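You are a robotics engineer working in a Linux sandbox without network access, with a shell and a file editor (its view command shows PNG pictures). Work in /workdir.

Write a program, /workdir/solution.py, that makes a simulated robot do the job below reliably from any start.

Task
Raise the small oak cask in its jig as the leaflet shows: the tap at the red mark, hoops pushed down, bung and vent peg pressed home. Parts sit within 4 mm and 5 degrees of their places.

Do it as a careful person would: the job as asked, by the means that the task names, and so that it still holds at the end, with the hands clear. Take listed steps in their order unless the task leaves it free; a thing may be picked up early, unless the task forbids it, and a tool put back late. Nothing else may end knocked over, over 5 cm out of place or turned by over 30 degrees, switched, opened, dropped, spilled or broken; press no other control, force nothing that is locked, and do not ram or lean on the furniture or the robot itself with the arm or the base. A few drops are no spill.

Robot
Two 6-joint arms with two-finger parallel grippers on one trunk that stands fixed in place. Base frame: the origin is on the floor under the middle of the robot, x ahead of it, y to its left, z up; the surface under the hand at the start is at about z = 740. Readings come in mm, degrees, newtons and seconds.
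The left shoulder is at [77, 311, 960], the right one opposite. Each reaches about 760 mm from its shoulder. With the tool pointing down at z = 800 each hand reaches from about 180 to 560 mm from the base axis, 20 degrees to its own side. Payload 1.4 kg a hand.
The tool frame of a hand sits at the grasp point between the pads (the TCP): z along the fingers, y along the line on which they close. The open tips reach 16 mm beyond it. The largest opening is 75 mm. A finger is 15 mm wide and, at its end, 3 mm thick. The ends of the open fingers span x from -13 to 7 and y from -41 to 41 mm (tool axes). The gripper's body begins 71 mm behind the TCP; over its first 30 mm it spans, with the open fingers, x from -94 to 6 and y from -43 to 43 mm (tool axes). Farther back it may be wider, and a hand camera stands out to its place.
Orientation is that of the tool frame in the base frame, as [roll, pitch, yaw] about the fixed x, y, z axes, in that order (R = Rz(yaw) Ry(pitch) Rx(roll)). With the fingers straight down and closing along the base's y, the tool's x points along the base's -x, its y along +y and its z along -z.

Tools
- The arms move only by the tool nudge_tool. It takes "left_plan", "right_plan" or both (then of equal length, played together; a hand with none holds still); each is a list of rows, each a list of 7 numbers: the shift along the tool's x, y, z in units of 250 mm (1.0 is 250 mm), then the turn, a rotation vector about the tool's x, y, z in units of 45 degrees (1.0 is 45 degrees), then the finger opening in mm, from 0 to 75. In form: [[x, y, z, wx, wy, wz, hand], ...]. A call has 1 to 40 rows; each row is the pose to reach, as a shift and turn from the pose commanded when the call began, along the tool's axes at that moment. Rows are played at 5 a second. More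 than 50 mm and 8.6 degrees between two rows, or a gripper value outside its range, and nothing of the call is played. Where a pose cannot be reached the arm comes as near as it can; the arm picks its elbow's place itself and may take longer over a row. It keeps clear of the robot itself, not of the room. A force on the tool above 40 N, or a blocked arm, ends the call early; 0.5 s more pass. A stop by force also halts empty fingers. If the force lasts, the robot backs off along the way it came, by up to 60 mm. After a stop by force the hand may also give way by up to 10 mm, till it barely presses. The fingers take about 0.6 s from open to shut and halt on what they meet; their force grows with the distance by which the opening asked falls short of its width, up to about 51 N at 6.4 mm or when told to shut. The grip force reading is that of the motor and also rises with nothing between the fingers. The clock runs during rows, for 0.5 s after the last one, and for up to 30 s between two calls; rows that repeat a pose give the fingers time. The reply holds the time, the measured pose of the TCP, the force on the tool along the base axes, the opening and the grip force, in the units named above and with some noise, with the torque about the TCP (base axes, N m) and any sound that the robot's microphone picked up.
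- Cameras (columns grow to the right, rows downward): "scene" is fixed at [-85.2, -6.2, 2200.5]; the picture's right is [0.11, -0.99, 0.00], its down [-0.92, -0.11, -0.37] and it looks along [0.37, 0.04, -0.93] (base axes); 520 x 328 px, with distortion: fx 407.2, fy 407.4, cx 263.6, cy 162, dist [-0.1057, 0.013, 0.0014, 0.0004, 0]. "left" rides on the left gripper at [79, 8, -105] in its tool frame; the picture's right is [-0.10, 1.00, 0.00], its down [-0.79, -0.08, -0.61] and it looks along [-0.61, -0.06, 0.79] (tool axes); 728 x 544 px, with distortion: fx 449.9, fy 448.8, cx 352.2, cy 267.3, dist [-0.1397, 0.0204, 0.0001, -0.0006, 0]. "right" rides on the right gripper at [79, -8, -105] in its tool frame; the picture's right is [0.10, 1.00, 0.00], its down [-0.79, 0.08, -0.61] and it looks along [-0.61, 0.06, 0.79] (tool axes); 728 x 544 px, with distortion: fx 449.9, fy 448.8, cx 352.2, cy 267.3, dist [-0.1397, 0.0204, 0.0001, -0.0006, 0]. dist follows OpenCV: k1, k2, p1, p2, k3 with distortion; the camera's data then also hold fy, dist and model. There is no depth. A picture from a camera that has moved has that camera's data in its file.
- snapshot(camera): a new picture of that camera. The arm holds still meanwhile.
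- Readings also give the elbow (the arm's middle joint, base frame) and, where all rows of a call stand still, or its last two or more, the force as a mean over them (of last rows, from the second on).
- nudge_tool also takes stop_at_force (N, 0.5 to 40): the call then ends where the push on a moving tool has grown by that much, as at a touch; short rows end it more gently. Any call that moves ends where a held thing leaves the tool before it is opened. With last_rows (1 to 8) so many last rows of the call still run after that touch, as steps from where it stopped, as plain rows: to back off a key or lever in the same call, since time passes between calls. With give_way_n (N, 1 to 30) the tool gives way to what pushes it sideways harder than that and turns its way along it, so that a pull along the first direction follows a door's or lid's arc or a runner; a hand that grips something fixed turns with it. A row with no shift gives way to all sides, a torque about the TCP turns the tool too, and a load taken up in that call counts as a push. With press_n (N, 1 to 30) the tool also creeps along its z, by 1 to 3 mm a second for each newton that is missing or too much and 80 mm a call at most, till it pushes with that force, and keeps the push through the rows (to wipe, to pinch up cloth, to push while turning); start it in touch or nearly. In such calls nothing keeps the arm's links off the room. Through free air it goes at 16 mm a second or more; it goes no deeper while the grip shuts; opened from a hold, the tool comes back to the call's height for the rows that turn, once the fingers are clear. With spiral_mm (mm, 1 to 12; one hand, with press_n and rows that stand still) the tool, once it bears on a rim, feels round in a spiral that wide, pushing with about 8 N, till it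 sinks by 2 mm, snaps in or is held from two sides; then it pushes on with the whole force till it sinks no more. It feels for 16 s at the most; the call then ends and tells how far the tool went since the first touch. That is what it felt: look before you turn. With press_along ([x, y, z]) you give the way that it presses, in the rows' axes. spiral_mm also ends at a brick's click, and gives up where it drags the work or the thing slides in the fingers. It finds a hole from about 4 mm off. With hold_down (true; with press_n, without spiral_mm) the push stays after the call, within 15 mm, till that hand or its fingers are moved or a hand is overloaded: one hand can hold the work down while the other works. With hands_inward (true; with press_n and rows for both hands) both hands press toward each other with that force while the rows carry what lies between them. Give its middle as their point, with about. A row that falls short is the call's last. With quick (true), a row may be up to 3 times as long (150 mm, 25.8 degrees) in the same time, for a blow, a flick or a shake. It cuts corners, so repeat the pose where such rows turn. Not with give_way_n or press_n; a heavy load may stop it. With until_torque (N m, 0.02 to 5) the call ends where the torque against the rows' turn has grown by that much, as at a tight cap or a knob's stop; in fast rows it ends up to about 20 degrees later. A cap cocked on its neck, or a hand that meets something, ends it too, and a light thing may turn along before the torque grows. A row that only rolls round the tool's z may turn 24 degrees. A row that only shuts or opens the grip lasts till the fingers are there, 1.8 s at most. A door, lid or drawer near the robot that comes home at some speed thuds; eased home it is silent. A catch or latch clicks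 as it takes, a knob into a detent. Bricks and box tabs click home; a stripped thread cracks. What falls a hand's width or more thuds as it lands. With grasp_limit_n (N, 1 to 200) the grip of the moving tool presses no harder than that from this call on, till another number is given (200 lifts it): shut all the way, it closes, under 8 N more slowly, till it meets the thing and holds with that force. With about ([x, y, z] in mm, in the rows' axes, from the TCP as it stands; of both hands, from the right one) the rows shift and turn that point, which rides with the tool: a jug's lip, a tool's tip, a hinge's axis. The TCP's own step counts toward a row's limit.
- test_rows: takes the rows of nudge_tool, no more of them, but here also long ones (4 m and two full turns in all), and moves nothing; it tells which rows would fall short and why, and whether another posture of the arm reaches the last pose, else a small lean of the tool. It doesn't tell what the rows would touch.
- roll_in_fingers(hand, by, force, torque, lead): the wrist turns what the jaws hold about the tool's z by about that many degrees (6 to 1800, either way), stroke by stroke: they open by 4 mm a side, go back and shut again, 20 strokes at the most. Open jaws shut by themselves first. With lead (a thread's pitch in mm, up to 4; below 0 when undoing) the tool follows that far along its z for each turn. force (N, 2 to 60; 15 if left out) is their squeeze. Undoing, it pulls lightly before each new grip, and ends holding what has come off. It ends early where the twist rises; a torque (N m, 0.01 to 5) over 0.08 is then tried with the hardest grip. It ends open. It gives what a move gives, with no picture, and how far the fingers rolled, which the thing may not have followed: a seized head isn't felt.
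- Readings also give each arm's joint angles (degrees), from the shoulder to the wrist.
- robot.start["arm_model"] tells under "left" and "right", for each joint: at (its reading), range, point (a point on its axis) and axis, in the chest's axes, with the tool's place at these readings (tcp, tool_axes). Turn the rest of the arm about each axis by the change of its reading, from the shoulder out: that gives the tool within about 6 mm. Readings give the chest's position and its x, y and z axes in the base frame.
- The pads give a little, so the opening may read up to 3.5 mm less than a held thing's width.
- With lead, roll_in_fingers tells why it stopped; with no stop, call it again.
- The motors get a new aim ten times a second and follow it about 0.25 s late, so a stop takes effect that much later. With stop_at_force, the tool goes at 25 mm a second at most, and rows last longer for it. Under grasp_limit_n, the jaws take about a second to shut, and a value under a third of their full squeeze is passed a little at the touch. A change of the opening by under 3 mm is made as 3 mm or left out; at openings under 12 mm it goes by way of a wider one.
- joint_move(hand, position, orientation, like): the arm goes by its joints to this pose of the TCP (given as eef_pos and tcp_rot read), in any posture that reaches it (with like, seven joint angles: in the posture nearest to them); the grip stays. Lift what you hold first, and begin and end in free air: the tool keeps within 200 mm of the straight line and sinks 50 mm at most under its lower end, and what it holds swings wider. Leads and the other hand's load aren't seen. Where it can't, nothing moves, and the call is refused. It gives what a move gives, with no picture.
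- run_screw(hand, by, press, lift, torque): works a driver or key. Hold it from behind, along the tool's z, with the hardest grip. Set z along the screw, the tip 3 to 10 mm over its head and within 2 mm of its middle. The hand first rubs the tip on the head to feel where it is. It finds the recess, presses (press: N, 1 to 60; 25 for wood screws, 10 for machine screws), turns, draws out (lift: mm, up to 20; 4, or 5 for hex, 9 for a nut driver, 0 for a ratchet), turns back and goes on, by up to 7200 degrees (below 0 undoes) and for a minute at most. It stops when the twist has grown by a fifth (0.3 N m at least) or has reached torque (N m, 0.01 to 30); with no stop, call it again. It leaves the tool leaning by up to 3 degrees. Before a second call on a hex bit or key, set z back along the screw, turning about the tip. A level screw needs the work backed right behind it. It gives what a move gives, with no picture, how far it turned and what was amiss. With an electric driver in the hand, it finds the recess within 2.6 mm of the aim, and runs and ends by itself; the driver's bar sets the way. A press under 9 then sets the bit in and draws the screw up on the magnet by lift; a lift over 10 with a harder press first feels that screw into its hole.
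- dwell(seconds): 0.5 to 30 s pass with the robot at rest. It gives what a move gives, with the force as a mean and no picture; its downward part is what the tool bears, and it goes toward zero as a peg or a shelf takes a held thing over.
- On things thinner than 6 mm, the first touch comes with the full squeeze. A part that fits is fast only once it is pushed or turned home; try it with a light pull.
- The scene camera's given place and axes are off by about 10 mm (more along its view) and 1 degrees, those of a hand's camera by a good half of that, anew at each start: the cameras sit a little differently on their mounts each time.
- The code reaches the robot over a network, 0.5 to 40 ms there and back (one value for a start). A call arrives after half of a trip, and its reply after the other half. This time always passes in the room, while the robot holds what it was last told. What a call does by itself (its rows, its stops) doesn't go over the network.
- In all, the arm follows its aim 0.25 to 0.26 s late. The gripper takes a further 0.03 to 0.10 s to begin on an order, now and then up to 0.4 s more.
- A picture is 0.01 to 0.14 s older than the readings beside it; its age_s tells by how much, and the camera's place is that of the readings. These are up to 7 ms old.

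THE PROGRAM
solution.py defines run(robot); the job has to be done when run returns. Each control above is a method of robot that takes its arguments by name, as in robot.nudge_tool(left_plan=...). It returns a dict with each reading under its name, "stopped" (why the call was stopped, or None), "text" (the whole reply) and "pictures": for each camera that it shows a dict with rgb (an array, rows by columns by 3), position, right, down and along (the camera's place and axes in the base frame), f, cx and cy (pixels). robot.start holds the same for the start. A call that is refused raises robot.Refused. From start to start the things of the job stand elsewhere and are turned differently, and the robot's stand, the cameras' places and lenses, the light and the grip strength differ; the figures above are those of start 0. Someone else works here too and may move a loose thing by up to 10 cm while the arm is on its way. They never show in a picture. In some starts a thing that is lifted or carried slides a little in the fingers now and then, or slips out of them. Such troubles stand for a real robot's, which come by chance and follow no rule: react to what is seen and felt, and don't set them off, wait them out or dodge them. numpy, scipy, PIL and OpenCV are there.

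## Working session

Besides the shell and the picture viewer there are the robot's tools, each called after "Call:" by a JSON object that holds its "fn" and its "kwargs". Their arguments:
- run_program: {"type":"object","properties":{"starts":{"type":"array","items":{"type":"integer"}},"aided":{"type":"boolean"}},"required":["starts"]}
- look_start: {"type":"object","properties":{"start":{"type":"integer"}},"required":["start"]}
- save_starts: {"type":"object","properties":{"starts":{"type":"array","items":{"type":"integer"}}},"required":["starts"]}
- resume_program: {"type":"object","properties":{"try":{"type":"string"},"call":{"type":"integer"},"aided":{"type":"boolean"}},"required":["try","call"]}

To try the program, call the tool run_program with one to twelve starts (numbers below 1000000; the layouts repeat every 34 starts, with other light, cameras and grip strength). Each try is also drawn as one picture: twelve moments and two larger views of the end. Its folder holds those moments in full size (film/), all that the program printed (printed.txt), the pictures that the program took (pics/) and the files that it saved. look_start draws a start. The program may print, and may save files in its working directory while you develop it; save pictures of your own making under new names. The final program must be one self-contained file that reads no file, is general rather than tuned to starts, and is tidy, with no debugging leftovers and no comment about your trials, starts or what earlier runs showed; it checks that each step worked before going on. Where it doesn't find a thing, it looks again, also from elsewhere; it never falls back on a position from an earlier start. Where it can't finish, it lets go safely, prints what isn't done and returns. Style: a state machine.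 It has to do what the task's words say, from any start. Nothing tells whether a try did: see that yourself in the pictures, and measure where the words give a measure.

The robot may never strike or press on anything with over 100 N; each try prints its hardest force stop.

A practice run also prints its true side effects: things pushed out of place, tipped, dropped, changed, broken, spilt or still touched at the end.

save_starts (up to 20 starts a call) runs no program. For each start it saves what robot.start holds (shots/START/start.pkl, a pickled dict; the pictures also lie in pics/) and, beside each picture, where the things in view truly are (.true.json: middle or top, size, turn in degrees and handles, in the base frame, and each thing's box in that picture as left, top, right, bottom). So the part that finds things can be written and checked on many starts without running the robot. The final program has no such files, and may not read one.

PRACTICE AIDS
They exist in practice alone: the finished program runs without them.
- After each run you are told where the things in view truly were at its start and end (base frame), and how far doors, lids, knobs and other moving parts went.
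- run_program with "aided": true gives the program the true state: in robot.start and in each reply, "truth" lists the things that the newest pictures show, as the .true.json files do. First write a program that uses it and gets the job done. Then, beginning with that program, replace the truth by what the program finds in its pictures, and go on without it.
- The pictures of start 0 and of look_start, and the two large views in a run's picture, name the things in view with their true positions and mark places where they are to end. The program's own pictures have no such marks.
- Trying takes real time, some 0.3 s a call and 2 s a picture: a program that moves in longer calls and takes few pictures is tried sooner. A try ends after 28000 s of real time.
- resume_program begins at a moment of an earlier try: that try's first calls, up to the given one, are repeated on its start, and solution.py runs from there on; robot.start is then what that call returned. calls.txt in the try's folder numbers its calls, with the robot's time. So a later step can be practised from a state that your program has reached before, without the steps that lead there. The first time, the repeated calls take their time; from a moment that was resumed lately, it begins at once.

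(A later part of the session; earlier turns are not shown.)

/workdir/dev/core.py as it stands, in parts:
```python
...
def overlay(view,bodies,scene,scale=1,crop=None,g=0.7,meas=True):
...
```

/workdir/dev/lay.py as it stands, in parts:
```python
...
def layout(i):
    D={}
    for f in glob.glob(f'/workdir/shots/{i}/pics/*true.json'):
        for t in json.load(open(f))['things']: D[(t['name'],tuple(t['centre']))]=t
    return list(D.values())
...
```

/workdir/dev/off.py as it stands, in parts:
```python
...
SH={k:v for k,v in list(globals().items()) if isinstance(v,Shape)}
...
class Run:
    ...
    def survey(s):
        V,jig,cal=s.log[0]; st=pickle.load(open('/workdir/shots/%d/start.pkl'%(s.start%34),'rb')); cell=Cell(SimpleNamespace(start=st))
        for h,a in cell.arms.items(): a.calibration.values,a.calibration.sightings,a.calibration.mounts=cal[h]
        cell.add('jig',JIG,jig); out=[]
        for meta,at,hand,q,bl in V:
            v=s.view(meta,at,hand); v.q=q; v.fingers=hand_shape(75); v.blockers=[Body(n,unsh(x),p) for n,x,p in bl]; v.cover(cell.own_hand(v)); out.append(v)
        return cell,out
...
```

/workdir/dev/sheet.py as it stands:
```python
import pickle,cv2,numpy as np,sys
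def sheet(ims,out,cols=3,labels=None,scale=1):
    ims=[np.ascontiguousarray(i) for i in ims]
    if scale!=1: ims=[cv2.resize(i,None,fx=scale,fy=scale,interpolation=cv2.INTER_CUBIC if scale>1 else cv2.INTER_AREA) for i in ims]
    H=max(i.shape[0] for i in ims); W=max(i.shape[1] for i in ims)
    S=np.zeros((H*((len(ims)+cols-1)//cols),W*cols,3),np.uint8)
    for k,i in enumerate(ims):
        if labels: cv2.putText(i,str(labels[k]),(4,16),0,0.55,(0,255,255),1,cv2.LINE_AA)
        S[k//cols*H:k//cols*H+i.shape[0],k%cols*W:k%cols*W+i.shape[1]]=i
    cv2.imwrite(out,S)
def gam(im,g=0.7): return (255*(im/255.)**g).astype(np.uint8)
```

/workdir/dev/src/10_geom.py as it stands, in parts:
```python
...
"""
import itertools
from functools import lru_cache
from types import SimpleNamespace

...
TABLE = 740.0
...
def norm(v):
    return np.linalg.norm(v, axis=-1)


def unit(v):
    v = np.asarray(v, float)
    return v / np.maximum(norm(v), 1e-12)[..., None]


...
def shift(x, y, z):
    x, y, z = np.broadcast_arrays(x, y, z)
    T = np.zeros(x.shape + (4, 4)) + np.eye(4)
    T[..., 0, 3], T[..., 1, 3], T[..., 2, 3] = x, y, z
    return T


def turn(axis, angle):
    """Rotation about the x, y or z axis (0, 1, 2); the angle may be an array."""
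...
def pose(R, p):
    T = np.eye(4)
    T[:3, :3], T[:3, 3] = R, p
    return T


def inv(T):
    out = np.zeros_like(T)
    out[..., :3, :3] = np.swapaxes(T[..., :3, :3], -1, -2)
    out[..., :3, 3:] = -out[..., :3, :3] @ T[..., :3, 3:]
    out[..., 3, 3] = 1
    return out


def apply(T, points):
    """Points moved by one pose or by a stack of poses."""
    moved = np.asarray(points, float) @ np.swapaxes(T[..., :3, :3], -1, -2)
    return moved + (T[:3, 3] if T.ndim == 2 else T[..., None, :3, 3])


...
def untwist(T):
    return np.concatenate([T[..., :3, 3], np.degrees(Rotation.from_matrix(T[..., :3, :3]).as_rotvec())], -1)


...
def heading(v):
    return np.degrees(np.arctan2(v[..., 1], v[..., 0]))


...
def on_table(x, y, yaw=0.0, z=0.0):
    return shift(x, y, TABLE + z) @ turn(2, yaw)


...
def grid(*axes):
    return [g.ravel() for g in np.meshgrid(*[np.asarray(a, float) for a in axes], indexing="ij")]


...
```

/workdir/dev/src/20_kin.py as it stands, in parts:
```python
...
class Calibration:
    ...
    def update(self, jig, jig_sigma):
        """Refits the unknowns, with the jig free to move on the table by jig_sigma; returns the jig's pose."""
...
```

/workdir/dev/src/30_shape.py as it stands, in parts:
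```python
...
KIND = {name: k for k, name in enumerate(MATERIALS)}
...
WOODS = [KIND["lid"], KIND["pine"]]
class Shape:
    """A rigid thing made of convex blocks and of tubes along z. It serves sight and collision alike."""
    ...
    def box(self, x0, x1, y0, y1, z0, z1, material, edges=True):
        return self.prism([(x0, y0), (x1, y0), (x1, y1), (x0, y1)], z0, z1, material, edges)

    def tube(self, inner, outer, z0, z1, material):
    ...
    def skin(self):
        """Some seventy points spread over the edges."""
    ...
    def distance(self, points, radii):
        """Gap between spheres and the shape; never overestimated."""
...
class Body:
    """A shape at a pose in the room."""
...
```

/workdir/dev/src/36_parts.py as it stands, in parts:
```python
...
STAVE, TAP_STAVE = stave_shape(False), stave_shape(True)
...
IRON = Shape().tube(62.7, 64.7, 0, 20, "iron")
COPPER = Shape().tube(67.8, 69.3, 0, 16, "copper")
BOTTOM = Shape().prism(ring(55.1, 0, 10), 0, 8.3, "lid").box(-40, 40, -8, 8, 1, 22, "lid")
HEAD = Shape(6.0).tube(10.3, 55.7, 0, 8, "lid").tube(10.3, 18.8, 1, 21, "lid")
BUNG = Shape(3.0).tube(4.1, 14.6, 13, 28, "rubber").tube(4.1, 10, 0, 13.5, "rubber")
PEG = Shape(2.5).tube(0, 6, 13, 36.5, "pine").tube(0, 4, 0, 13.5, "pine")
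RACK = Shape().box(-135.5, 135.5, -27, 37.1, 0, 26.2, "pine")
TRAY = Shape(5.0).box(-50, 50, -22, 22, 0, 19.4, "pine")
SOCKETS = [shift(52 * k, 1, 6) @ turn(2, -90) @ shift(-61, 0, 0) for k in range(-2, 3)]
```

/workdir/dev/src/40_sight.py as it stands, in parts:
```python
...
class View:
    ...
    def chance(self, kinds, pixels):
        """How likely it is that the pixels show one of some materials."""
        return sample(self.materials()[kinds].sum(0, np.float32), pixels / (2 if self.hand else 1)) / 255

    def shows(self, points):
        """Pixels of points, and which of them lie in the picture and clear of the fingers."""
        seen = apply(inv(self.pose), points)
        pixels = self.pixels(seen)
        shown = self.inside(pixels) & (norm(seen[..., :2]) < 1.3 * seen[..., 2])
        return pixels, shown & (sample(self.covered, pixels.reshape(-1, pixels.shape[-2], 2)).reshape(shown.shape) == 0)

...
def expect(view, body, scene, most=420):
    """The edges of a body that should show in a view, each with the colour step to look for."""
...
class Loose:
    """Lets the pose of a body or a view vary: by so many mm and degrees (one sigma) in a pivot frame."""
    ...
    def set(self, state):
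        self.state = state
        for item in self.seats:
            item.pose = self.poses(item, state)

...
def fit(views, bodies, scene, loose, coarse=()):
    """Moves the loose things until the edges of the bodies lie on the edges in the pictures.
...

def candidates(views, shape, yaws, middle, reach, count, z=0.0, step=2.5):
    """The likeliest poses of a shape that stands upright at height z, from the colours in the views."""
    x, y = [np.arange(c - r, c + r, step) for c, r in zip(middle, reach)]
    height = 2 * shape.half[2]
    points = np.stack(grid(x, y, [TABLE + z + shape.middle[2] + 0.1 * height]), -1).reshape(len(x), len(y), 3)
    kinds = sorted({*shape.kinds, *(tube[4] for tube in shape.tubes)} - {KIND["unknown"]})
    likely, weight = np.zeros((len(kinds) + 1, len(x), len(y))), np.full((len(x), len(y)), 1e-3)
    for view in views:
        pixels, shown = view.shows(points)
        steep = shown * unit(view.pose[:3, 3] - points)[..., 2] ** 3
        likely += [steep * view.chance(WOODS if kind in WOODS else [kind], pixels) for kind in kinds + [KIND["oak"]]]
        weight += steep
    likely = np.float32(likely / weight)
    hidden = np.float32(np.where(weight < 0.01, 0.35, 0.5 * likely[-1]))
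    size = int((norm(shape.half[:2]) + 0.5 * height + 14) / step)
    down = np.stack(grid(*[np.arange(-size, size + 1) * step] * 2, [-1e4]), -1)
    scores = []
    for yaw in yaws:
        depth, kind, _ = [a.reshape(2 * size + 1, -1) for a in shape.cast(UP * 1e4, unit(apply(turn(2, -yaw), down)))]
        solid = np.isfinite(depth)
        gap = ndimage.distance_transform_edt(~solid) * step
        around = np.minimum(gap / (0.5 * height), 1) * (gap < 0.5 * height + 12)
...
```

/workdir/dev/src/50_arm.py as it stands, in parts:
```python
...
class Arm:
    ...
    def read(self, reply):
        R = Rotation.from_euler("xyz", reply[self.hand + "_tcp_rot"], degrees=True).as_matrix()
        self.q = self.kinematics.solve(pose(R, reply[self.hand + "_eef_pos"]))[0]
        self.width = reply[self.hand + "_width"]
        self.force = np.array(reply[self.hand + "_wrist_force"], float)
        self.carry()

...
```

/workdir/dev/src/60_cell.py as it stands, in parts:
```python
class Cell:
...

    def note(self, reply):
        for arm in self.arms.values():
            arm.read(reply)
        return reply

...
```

```bash
cd /workdir/dev; python - <<'E'
p='src/40_sight.py'; s=open(p).read()
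a=s.index('def candidates(')
b=s.index('    hidden = np.float32(')
s=s[:a]+'''def mosaic(views, x, y, z, kinds):
    """Maps at height z of how likely some materials are, and of how well each place was seen."""
    points = np.stack(grid(x, y, [TABLE + z]), -1).reshape(len(x), len(y), 3)
    likely, weight = np.zeros((len(kinds), len(x), len(y))), np.full((len(x), len(y)), 1e-3)
    for view in views:
        pixels, shown = view.shows(points)
        steep = shown * unit(view.pose[:3, 3] - points)[..., 2] ** 3
        likely += [steep * view.chance(WOODS if kind in WOODS else [kind], pixels) for kind in kinds]
        weight += steep
    return np.float32(likely / weight), weight


def candidates(views, shape, yaws, middle, reach, count, z=0.0, step=2.5):
    """The likeliest poses of a shape that stands upright at height z, from the colours in the views."""
    x, y = [np.arange(c - r, c + r, step) for c, r in zip(middle, reach)]
    height = 2 * shape.half[2]
    kinds = sorted({*shape.kinds, *(tube[4] for tube in shape.tubes)} - {KIND["unknown"]})
    likely, weight = mosaic(views, x, y, z + shape.middle[2] + 0.1 * height, kinds + [KIND["oak"]])
'''+s[b:]
open(p,'w').write(s)
E
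cat > src/65_find.py <<'E'


# ---------------------------------------------------------------- finding things

WHOLE_TABLE = (540.0, 40.0), (330.0, 600.0)
FLAT = [5, 5, 0.5, 0.3, 0.3, 4]


def refine(cell, views, body, sigma, riders=(), pivot=np.eye(4)):
    """Fits a body, with all that rides on it, to the three views that show it best. Returns how well it fits."""
    group = [body, *riders]
    points = apply(body.pose, body.shape.skin())

    def scene(view):
        return [other for other in cell.scene(view) if other not in group] + group

    def merit(view, shown):
        return -shown / norm(view.pose[:3, 3] - body.pose[:3, 3])

    views = sorted(views, key=lambda view: merit(view, view.shows(points)[1].mean()))[:6]
    if len(views) > 3:
        views = sorted(views, key=lambda view: merit(view, expect(view, body, scene(view)).firm.sum()))[:3]
    loose = Loose(body, sigma, pivot, riders)
    cameras = [Loose(view, [1.5, 1.5, 1.5, 0.3, 0.3, 0.3]) for view in views] if len(views) > 1 else []
    results = fit(views, group, scene, [loose, *cameras], [loose])
    for camera in cameras:
        camera.set(np.zeros(6))
    result = results[body]
    result.riders = [results[rider].share for rider in riders]
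    return result


def seen(result, least=0.62):
    return result.share > least and result.count > 14


def vacant(cell, body, skip=()):
    """Whether a body is clear of all that is known."""
    points = apply(body.pose, body.shape.skin())
    return all(other.shape.distance(apply(inv(other.pose), points), np.zeros(len(points))).min() > -4
               and norm(other.pose[:3, 3] - body.pose[:3, 3]) > 15
               for other in cell.bodies.values() if other is not body and other not in skip)


def find_rack(cell, views, name, region=WHOLE_TABLE):
    """Adds a rack that is not known yet, and the staves that stand in it."""
    for at, _ in candidates(views, RACK, np.arange(-180, 0, 4), *region, 12, step=4.0):
        if not vacant(cell, Body(name, RACK, at)):
            continue
        trials = []
        for flip in (0, 180):
            rack = Body(name, RACK, at @ shift(*RACK.middle[:2], 0) @ turn(2, flip) @ shift(*-RACK.middle[:2], 0))
            staves = [Body(f"{name} stave {k}", STAVE, rack.pose @ socket) for k, socket in enumerate(SOCKETS)]
            result = refine(cell, views, rack, [6, 6, 0.5, 0.3, 0.3, 2.5], staves)
            trials.append((result.share + np.mean(result.riders), result, rack, staves))
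        _, result, rack, staves = max(trials, key=lambda trial: trial[0])
        if seen(result) and np.median(result.riders) > 0.4:
            cell.bodies.update({body.name: body for body in (rack, *staves)})
            return True
    return False


def find_tap(cell, views):
    """Marks the stave that shows brass on its round face."""
    def brass(stave):
        spots = apply(stave.pose, np.stack(grid([74, 82], [-3, 3], [40, 46]), -1))
        facing = [view for view in views if apply(inv(stave.pose), view.pose[:3, 3])[0] > 90]
        shown = [(view, *view.shows(spots)) for view in facing]
        return np.mean([view.chance([KIND["brass"]], pixels[None]).mean() for view, pixels, ok in shown if ok.all()] or [0])

    stave = max(cell.staves(), key=brass, default=None)
    if stave is None or brass(stave) < 0.25:
        return False
    stave.shape = TAP_STAVE
    return True


def find_flat(cell, views, name, shape, region=WHOLE_TABLE):
    """Adds a hoop or a lid that lies on the table, or moves it to where it lies now."""
    body = cell.bodies.get(name)
    for at, _ in candidates(views, shape, [0], *region, 5):
        trial = Body(name, shape, at)
        if vacant(cell, trial, [body]) and identify(cell, views, trial, body):
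            cell.bodies.setdefault(name, trial).pose = trial.pose
            return True
    return False


def identify(cell, views, trial, former):
    """Fits a flat part near its supposed pose. A lid must suit its own shape better than the other lid's."""
    def best_fit(shape):
        body = Body(trial.name, shape, trial.pose)
        result = refine(cell, views, body, [6, 6, 0.5, 0.3, 0.3, 12 * (shape is BOTTOM)])
        if shape is BOTTOM and seen(result, 0.4):
            turned = [Body(trial.name, shape, body.pose @ turn(2, 36 * k)) for k in range(5)]
            fits = [(refine(cell, views, each, [0.7, 0.7, 0.3, 0.2, 0.2, 1]), each) for each in turned]
            result, body = max(fits, key=lambda pair: pair[0].faint)
        return result, body.pose

    with cell.without(former):
        result, at = best_fit(trial.shape)
        rival = {BOTTOM: HEAD, HEAD: BOTTOM}.get(trial.shape)
        if seen(result) and rival:
            other = best_fit(rival)[0]
            if other.share + other.faint > result.share + result.faint:
                return False
    trial.pose = at
    return seen(result)


def find_tray(cell, views, region=WHOLE_TABLE):
    """Adds the tray with the bung and the vent peg in it."""
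    for spot, _ in candidates(views, BUNG, [0], *region, 3, z=TRAY_SEATS["bung"][2, 3]):
        for at, _ in candidates(views, TRAY, np.arange(-180, 0, 10), spot[:2, 3], (45, 45), 2):
            yaw = heading(at[:, 0]) + 180 * (apply(inv(at), spot[:3, 3])[0] > 0)
            tray = Body("tray", TRAY, spot @ turn(2, yaw) @ inv(TRAY_SEATS["bung"]))
            riders = [Body(name, shape, tray.pose @ TRAY_SEATS[name]) for name, shape in (("bung", BUNG), ("peg", PEG))]
            result = refine(cell, views, tray, [4, 4, 0.5, 0.3, 0.3, 10], riders)
            if seen(result) and result.riders[0] > 0.5:
                cell.bodies.update({body.name: body for body in (tray, *riders)})
                return True
    return False


def find_leaflet(cell, views):
    """Puts the leaflet's fence at the near edge of the wide white patch beyond the jig."""
    x, y = np.arange(cell.bodies["jig"].pose[0, 3] + 110, 1000, 4), np.arange(-450, 650, 10)
    white = ndimage.binary_opening(mosaic(views, x, y, 0, [KIND["unknown"]])[0][0] > 0.4, np.ones((3, 8)))
    wide = np.flatnonzero(white.sum(1) > 18)
    if len(wide):
        span = y[white[wide[0]:wide[0] + 5].any(0)]
        cell.leaflet.shape = Shape().box(0, 200, span[0] - 15, span[-1] + 15, -20, 330, "unknown", False)
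        cell.leaflet.pose = on_table(x[wide[0]] - 6, 0) @ turn(1, 12)
E
python - <<'E'
p='/workdir/dev/src/60_cell.py'; s=open(p).read()
s=s.replace('''    def note(self, reply):''','''    def staves(self):
        return [body for body in self.bodies.values() if body.shape in (STAVE, TAP_STAVE)]

    @contextmanager
    def without(self, *bodies):
        """Leaves bodies out of the known things for a while."""
        kept = self.bodies
        self.bodies = {name: body for name, body in kept.items() if body not in bodies}
        try:
            yield
        finally:
            self.bodies = kept

    def note(self, reply):''')
open(p,'w').write(s)
p='/workdir/dev/src/10_geom.py'; s=open(p).read()
s=s.replace("import itertools\n","import itertools\nfrom contextlib import contextmanager\n")
open(p,'w').write(s)
p='/workdir/dev/src/36_parts.py'; s=open(p).read()
s+='TRAY_SEATS = {"bung": shift(-25.5, 0, 7), "peg": shift(24, 0, 7)}\n'
open(p,'w').write(s)
E
cat > /tmp/d.py <<'E'
import sys; sys.path.insert(0,'/workdir/dev')
from off import *
import core
from lay import layout
_r=core.refine
def rf(cell,views,body,*a,**k):
    r=_r(cell,views,body,*a,**k); print('   ',body.name,[k for k,v in SH.items() if v is body.shape],untwist(body.pose)[[0,1,5]].round(),'%.2f %.2f %d'%(r.share,r.faint,r.count),np.round(r.riders,2)); return r
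core.refine=rf
for n in sys.argv[1:]:
    r=Run(n); cell,V=r.survey(); t=time.time()
    print([(t['name'][:8],t['centre'][:2],t['yaw']) for t in layout(r.start%34) if 'oak' not in t['name']])
    print(find_rack(cell,V,'rack 1'),find_rack(cell,V,'rack 2'),find_tap(cell,V),[b.name for b in cell.staves() if b.shape is TAP_STAVE],time.time()-t)
    print([find_flat(cell,V,n,s) for n,s in (('iron 1',IRON),('iron 2',IRON),('copper',COPPER),('bottom',BOTTOM),('head',HEAD))],time.time()-t)
    print(find_tray(cell,V),time.time()-t); find_leaflet(cell,V); print(cell.leaflet.pose[0,3],cell.leaflet.shape.corners[:,1].min(),cell.leaflet.shape.corners[:,1].max())
sheet([overlay(V[k],list(cell.bodies.values()),cell.scene(V[k]))[:440] for k in (2,3,5,12,14,15)],'/workdir/pics/a.png',2)
E
python /tmp/d.py 008_start0 008_start2 008_start1
```

```text
[('tap stav', [304.0, -11.0], -73.0), ('iron hoo', [601.0, 271.0], -75.0), ('iron hoo', [625.0, 475.0], -108.0), ('copper h', [702.0, -276.0], -114.0), ('cask bot', [641.0, 84.0], -83.0), ('cask hea', [581.0, -72.0], -94.0), ('rubber b', [505.0, -397.0], -121.0)]
    rack 1 ['RACK'] [ 345. -109.  -74.] 0.93 0.73 194 [0.79 0.81 0.93 0.92 0.84]
    rack 1 ['RACK'] [ 353. -106.  106.] 0.91 0.71 188 [0.4  0.41 0.52 0.6  0.53]
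    rack 2 ['RACK'] [ 415.  405. -111.] 0.99 0.89 139 [0.86 0.94 0.88 0.98 0.87]
    rack 2 ['RACK'] [422. 403.  70.] 0.87 0.78 131 [0.39 0.67 0.53 0.48 0.48]
True True True ['rack 1 stave 0'] 3.9207923412323
    iron 1 ['IRON'] [627. 472.   0.] 0.97 0.84 301 []
    iron 2 ['IRON'] [603. 269.   0.] 1.00 0.83 286 []
    copper ['COPPER'] [ 703. -281.    0.] 0.98 0.00 312 []
    bottom ['BOTTOM'] [643.  82. -11.] 0.98 0.41 143 []
    bottom ['BOTTOM'] [643.  82. -11.] 0.98 0.41 143 []
    bottom ['BOTTOM'] [643.  82.  25.] 0.98 0.42 142 []
    bottom ['BOTTOM'] [643.  82.  61.] 0.98 0.48 142 []
    bottom ['BOTTOM'] [643.  82.  97.] 0.97 0.85 143 []
    bottom ['BOTTOM'] [643.  82. 133.] 0.98 0.50 142 []
    bottom ['HEAD'] [653.  81.   0.] 0.83 0.42 172 []
    head ['HEAD'] [582. -76.   0.] 0.96 0.89 191 []
    head ['BOTTOM'] [574. -76.  -2.] 0.91 0.39 131 []
    head ['BOTTOM'] [574. -75.  -2.] 0.91 0.39 133 []
    head ['BOTTOM'] [574. -75.  34.] 0.91 0.47 135 []
    head ['BOTTOM'] [574. -75.  70.] 0.91 0.43 137 []
    head ['BOTTOM'] [574. -75. 107.] 0.92 0.43 137 []
    head ['BOTTOM'] [574. -75. 141.] 0.91 0.42 136 []
[True, True, True, True, True] 8.721295833587646
    tray ['TRAY'] [ 525. -416.  -31.] 0.99 0.87 137 [0.98 0.92]
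True 9.402372360229492
742.173508568573 -105.0 295.0
[('tap stav', [424.0, -76.0], -87.0), ('iron hoo', [606.0, 277.0], -114.0), ('iron hoo', [588.0, 530.0], -118.0), ('copper h', [606.0, -267.0], -100.0), ('cask bot', [705.0, 111.0], -88.0), ('cask hea', [649.0, -74.0], -83.0), ('rubber b', [440.0, -395.0], -113.0)]
    rack 1 ['RACK'] [ 429. -196.  -88.] 0.99 0.88 161 [0.89 0.9  0.92 0.92 0.96]
    rack 1 ['RACK'] [ 438. -195.   93.] 0.95 0.80 163 [0.34 0.35 0.59 0.44 0.35]
    rack 2 ['RACK'] [414. 307. -83.] 0.97 0.92 149 [0.98 0.96 0.8  0.81 0.9 ]
    rack 2 ['RACK'] [425. 304.  96.] 0.75 0.74 109 [0.44 0.57 0.4  0.61 0.64]
True True True ['rack 1 stave 0'] 3.831566095352173
    iron 1 ['IRON'] [602. 259.   0.] 0.97 0.82 281 []
    iron 2 ['IRON'] [588. 513.   0.] 0.96 0.86 259 []
    copper ['COPPER'] [ 593. -287.    0.] 0.98 0.00 246 []
    bottom ['BOTTOM'] [698.  90.  18.] 0.95 0.39 133 []
    bottom ['BOTTOM'] [698.  90.  19.] 0.97 0.41 140 []
    bottom ['BOTTOM'] [698.  90.  54.] 0.96 0.49 141 []
    bottom ['BOTTOM'] [698.  90.  90.] 0.96 0.87 143 []
    bottom ['BOTTOM'] [698.  90. 126.] 0.98 0.44 144 []
    bottom ['BOTTOM'] [698.  90. 162.] 0.97 0.45 145 []
    bottom ['HEAD'] [710.  89.   0.] 0.84 0.39 186 []
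    head ['HEAD'] [641. -92.   0.] 0.90 0.89 168 []
    head ['BOTTOM'] [631. -91.   1.] 0.90 0.31 144 []
    head ['BOTTOM'] [631. -92.   2.] 0.90 0.30 144 []
    head ['BOTTOM'] [631. -91.  37.] 0.90 0.40 143 []
    head ['BOTTOM'] [631. -91.  74.] 0.90 0.33 146 []
    head ['BOTTOM'] [632. -92. 109.] 0.88 0.40 150 []
    head ['BOTTOM'] [631. -92. 144.] 0.90 0.41 134 []
[True, True, True, True, True] 8.661274194717407
    tray ['TRAY'] [ 447. -424.  -24.] 1.00 0.89 163 [0.97 0.76]
True 9.306899309158325
782.8802773270077 -175.0 185.0
[('tap stav', [343.0, -121.0], -69.0), ('iron hoo', [588.0, 255.0], -91.0), ('iron hoo', [714.0, 426.0], -113.0), ('copper h', [682.0, -282.0], -118.0), ('cask bot', [657.0, 61.0], -71.0), ('cask hea', [658.0, -85.0], -96.0), ('rubber b', [487.0, -424.0], -72.0)]
    rack 1 ['RACK'] [ 379. -215.  -69.] 0.99 0.78 142 [0.92 0.98 0.98 0.96 0.92]
    rack 1 ['RACK'] [ 384. -213.  112.] 0.83 0.64 160 [0.46 0.44 0.51 0.66 0.38]
    rack 2 ['RACK'] [431. 345. -94.] 0.98 0.92 160 [0.97 0.98 0.92 0.84 0.84]
    rack 2 ['RACK'] [439. 343.  86.] 0.95 0.89 147 [0.28 0.31 0.28 0.79 0.37]
True True True ['rack 1 stave 0'] 3.847121238708496
    iron 1 ['IRON'] [576. 252.   0.] 1.00 0.81 280 []
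    iron 2 ['IRON'] [706. 424.   0.] 0.98 0.44 270 []
    copper ['COPPER'] [ 670. -287.    0.] 0.99 0.00 334 []
    bottom ['BOTTOM'] [645.  57.   1.] 0.97 0.31 145 []
    bottom ['BOTTOM'] [645.  57.   1.] 0.97 0.35 147 []
    bottom ['BOTTOM'] [645.  57.  36.] 0.96 0.39 148 []
    bottom ['BOTTOM'] [645.  57.  73.] 0.97 0.50 149 []
    bottom ['BOTTOM'] [645.  57. 108.] 0.96 0.86 148 []
    bottom ['BOTTOM'] [645.  57. 145.] 0.98 0.46 146 []
    bottom ['HEAD'] [655.  55.   0.] 0.82 0.42 170 []
    head ['HEAD'] [648. -87.   0.] 0.86 0.89 167 []
    head ['BOTTOM'] [637. -85.   4.] 0.84 0.40 152 []
    head ['BOTTOM'] [637. -85.   4.] 0.89 0.37 150 []
    head ['BOTTOM'] [637. -85.  40.] 0.86 0.43 152 []
    head ['BOTTOM'] [637. -85.  76.] 0.89 0.42 153 []
    head ['BOTTOM'] [637. -85. 113.] 0.85 0.40 154 []
    head ['BOTTOM'] [637. -86. 148.] 0.88 0.38 152 []
[True, True, True, True, True] 8.772784948348999
    tray ['TRAY'] [ 496. -419.   18.] 0.99 0.91 142 [0.96 0.87]
True 9.428075313568115
732.1034969636898 -95.0 295.0
```

View /workdir/pics/a.png

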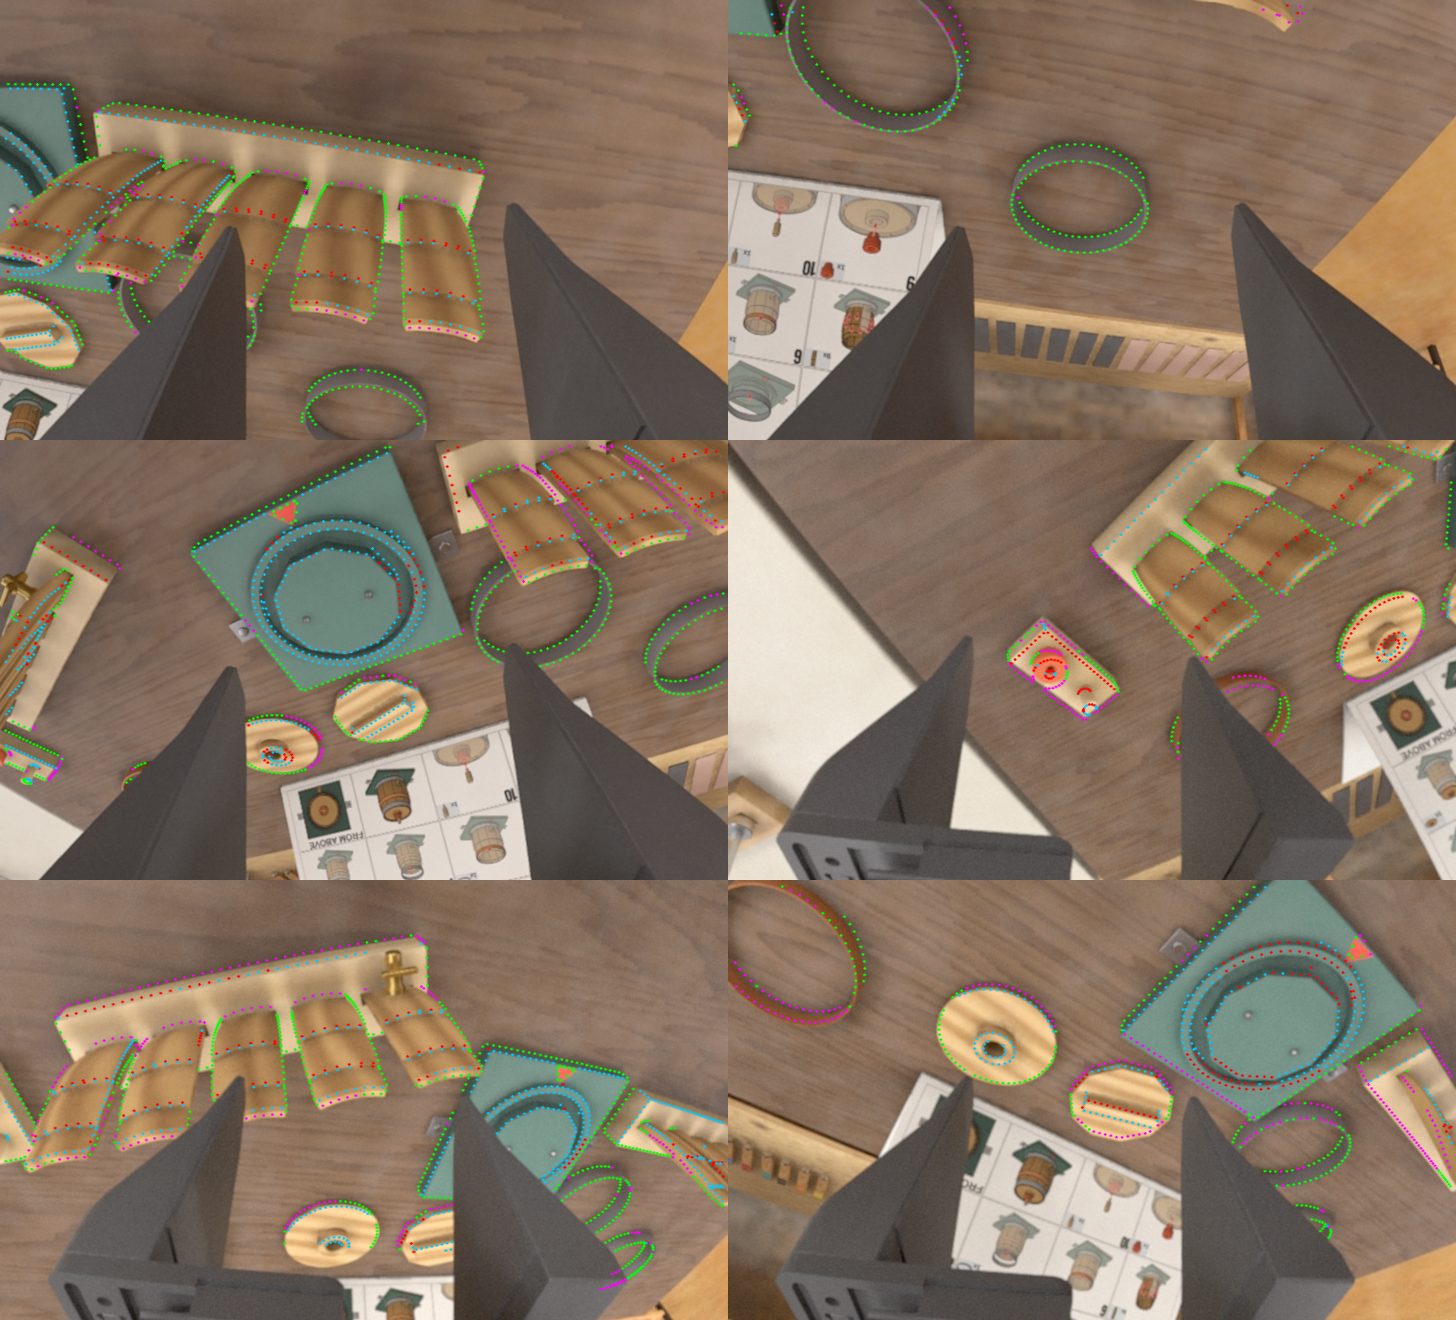

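```bash
cd /workdir/dev; cat > /tmp/e.py <<'E'
import sys; sys.path.insert(0,'/workdir/dev')
from off import *
import core
r=Run('008_start0'); cell,V=r.survey(); ims=[]
_f=core.fit
def ff(views,bodies,scene,loose,coarse=()):
    r=_f(views,bodies,scene,loose,coarse); print([l.state*l.sigma for l in loose]); ims.extend(overlay(v,bodies,scene(v),2,(400,330)) for v in views); return r
core.fit=ff
for sh in (HEAD,BOTTOM):
    b=Body('x',sh,on_table(580,-75)); print(refine(cell,V,b,[6,6,.5,.3,.3,12*(sh is BOTTOM)]),untwist(b.pose))
for sh in (HEAD,BOTTOM):
    b=Body('x',sh,on_table(640,80,97)); print(refine(cell,V,b,[6,6,.5,.3,.3,12*(sh is BOTTOM)]),untwist(b.pose))
sheet(ims,'/workdir/pics/a.png',3)
E
python /tmp/e.py
```

```text
[array([ 2.12, -0.68, -0.17, -0.11, -0.49,  0.  ]), array([ 0.57,  0.48,  0.37,  0.06,  0.05, -0.03]), array([ 0.25,  0.18, -0.7 ,  0.2 ,  0.15,  0.11]), array([ 0.44, -0.11, -1.13,  0.03,  0.01, -0.03])]
namespace(share=np.float64(0.9556869281013962), faint=np.float64(0.8881072516684011), count=191, riders=[]) [582.12 -75.68 739.83  -0.11  -0.49   0.  ]
[array([-5.66, -0.69,  1.61, -0.06, -0.53, -2.32]), array([-1.71,  1.46,  6.73,  0.28, -0.56,  0.18]), array([ 1.15, -3.05,  4.76,  0.66,  0.5 ,  0.25]), array([ 2.35, -2.52,  1.04,  0.58,  0.35, -0.28])]
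namespace(share=np.float64(0.9115371330065213), faint=np.float64(0.38859383619017296), count=131, riders=[]) [574.34 -75.69 741.61  -0.06  -0.53  -2.32]
[array([ -3.41, -13.  ,  -1.82,   0.73,  -0.15,   0.  ]), array([ 0.62,  0.89, -6.31,  0.43, -0.89, -0.1 ]), array([ 0.94,  1.26, -4.33,  0.07,  0.75,  0.26]), array([-0.76,  1.85, -5.88, -0.25,  0.8 ,  0.2 ])]
namespace(share=np.float64(0.8244919548685277), faint=np.float64(0.38662641771833417), count=174, riders=[]) [653.32  78.2  738.18   0.67   0.5   97.  ]
[array([ 1.38, -2.84, -0.13, -0.19,  0.02, -0.49]), array([-0.11, -0.13, -0.53,  0.12,  0.01, -0.14]), array([ 0.17, -0.04, -0.55,  0.05,  0.02, -0.01]), array([ 0.02,  0.41, -0.41, -0.14, -0.03,  0.16])]
namespace(share=np.float64(0.9711180231276562), faint=np.float64(0.8444688658503418), count=141, riders=[]) [642.65  81.72 739.87  -0.16  -0.15  96.51]
```

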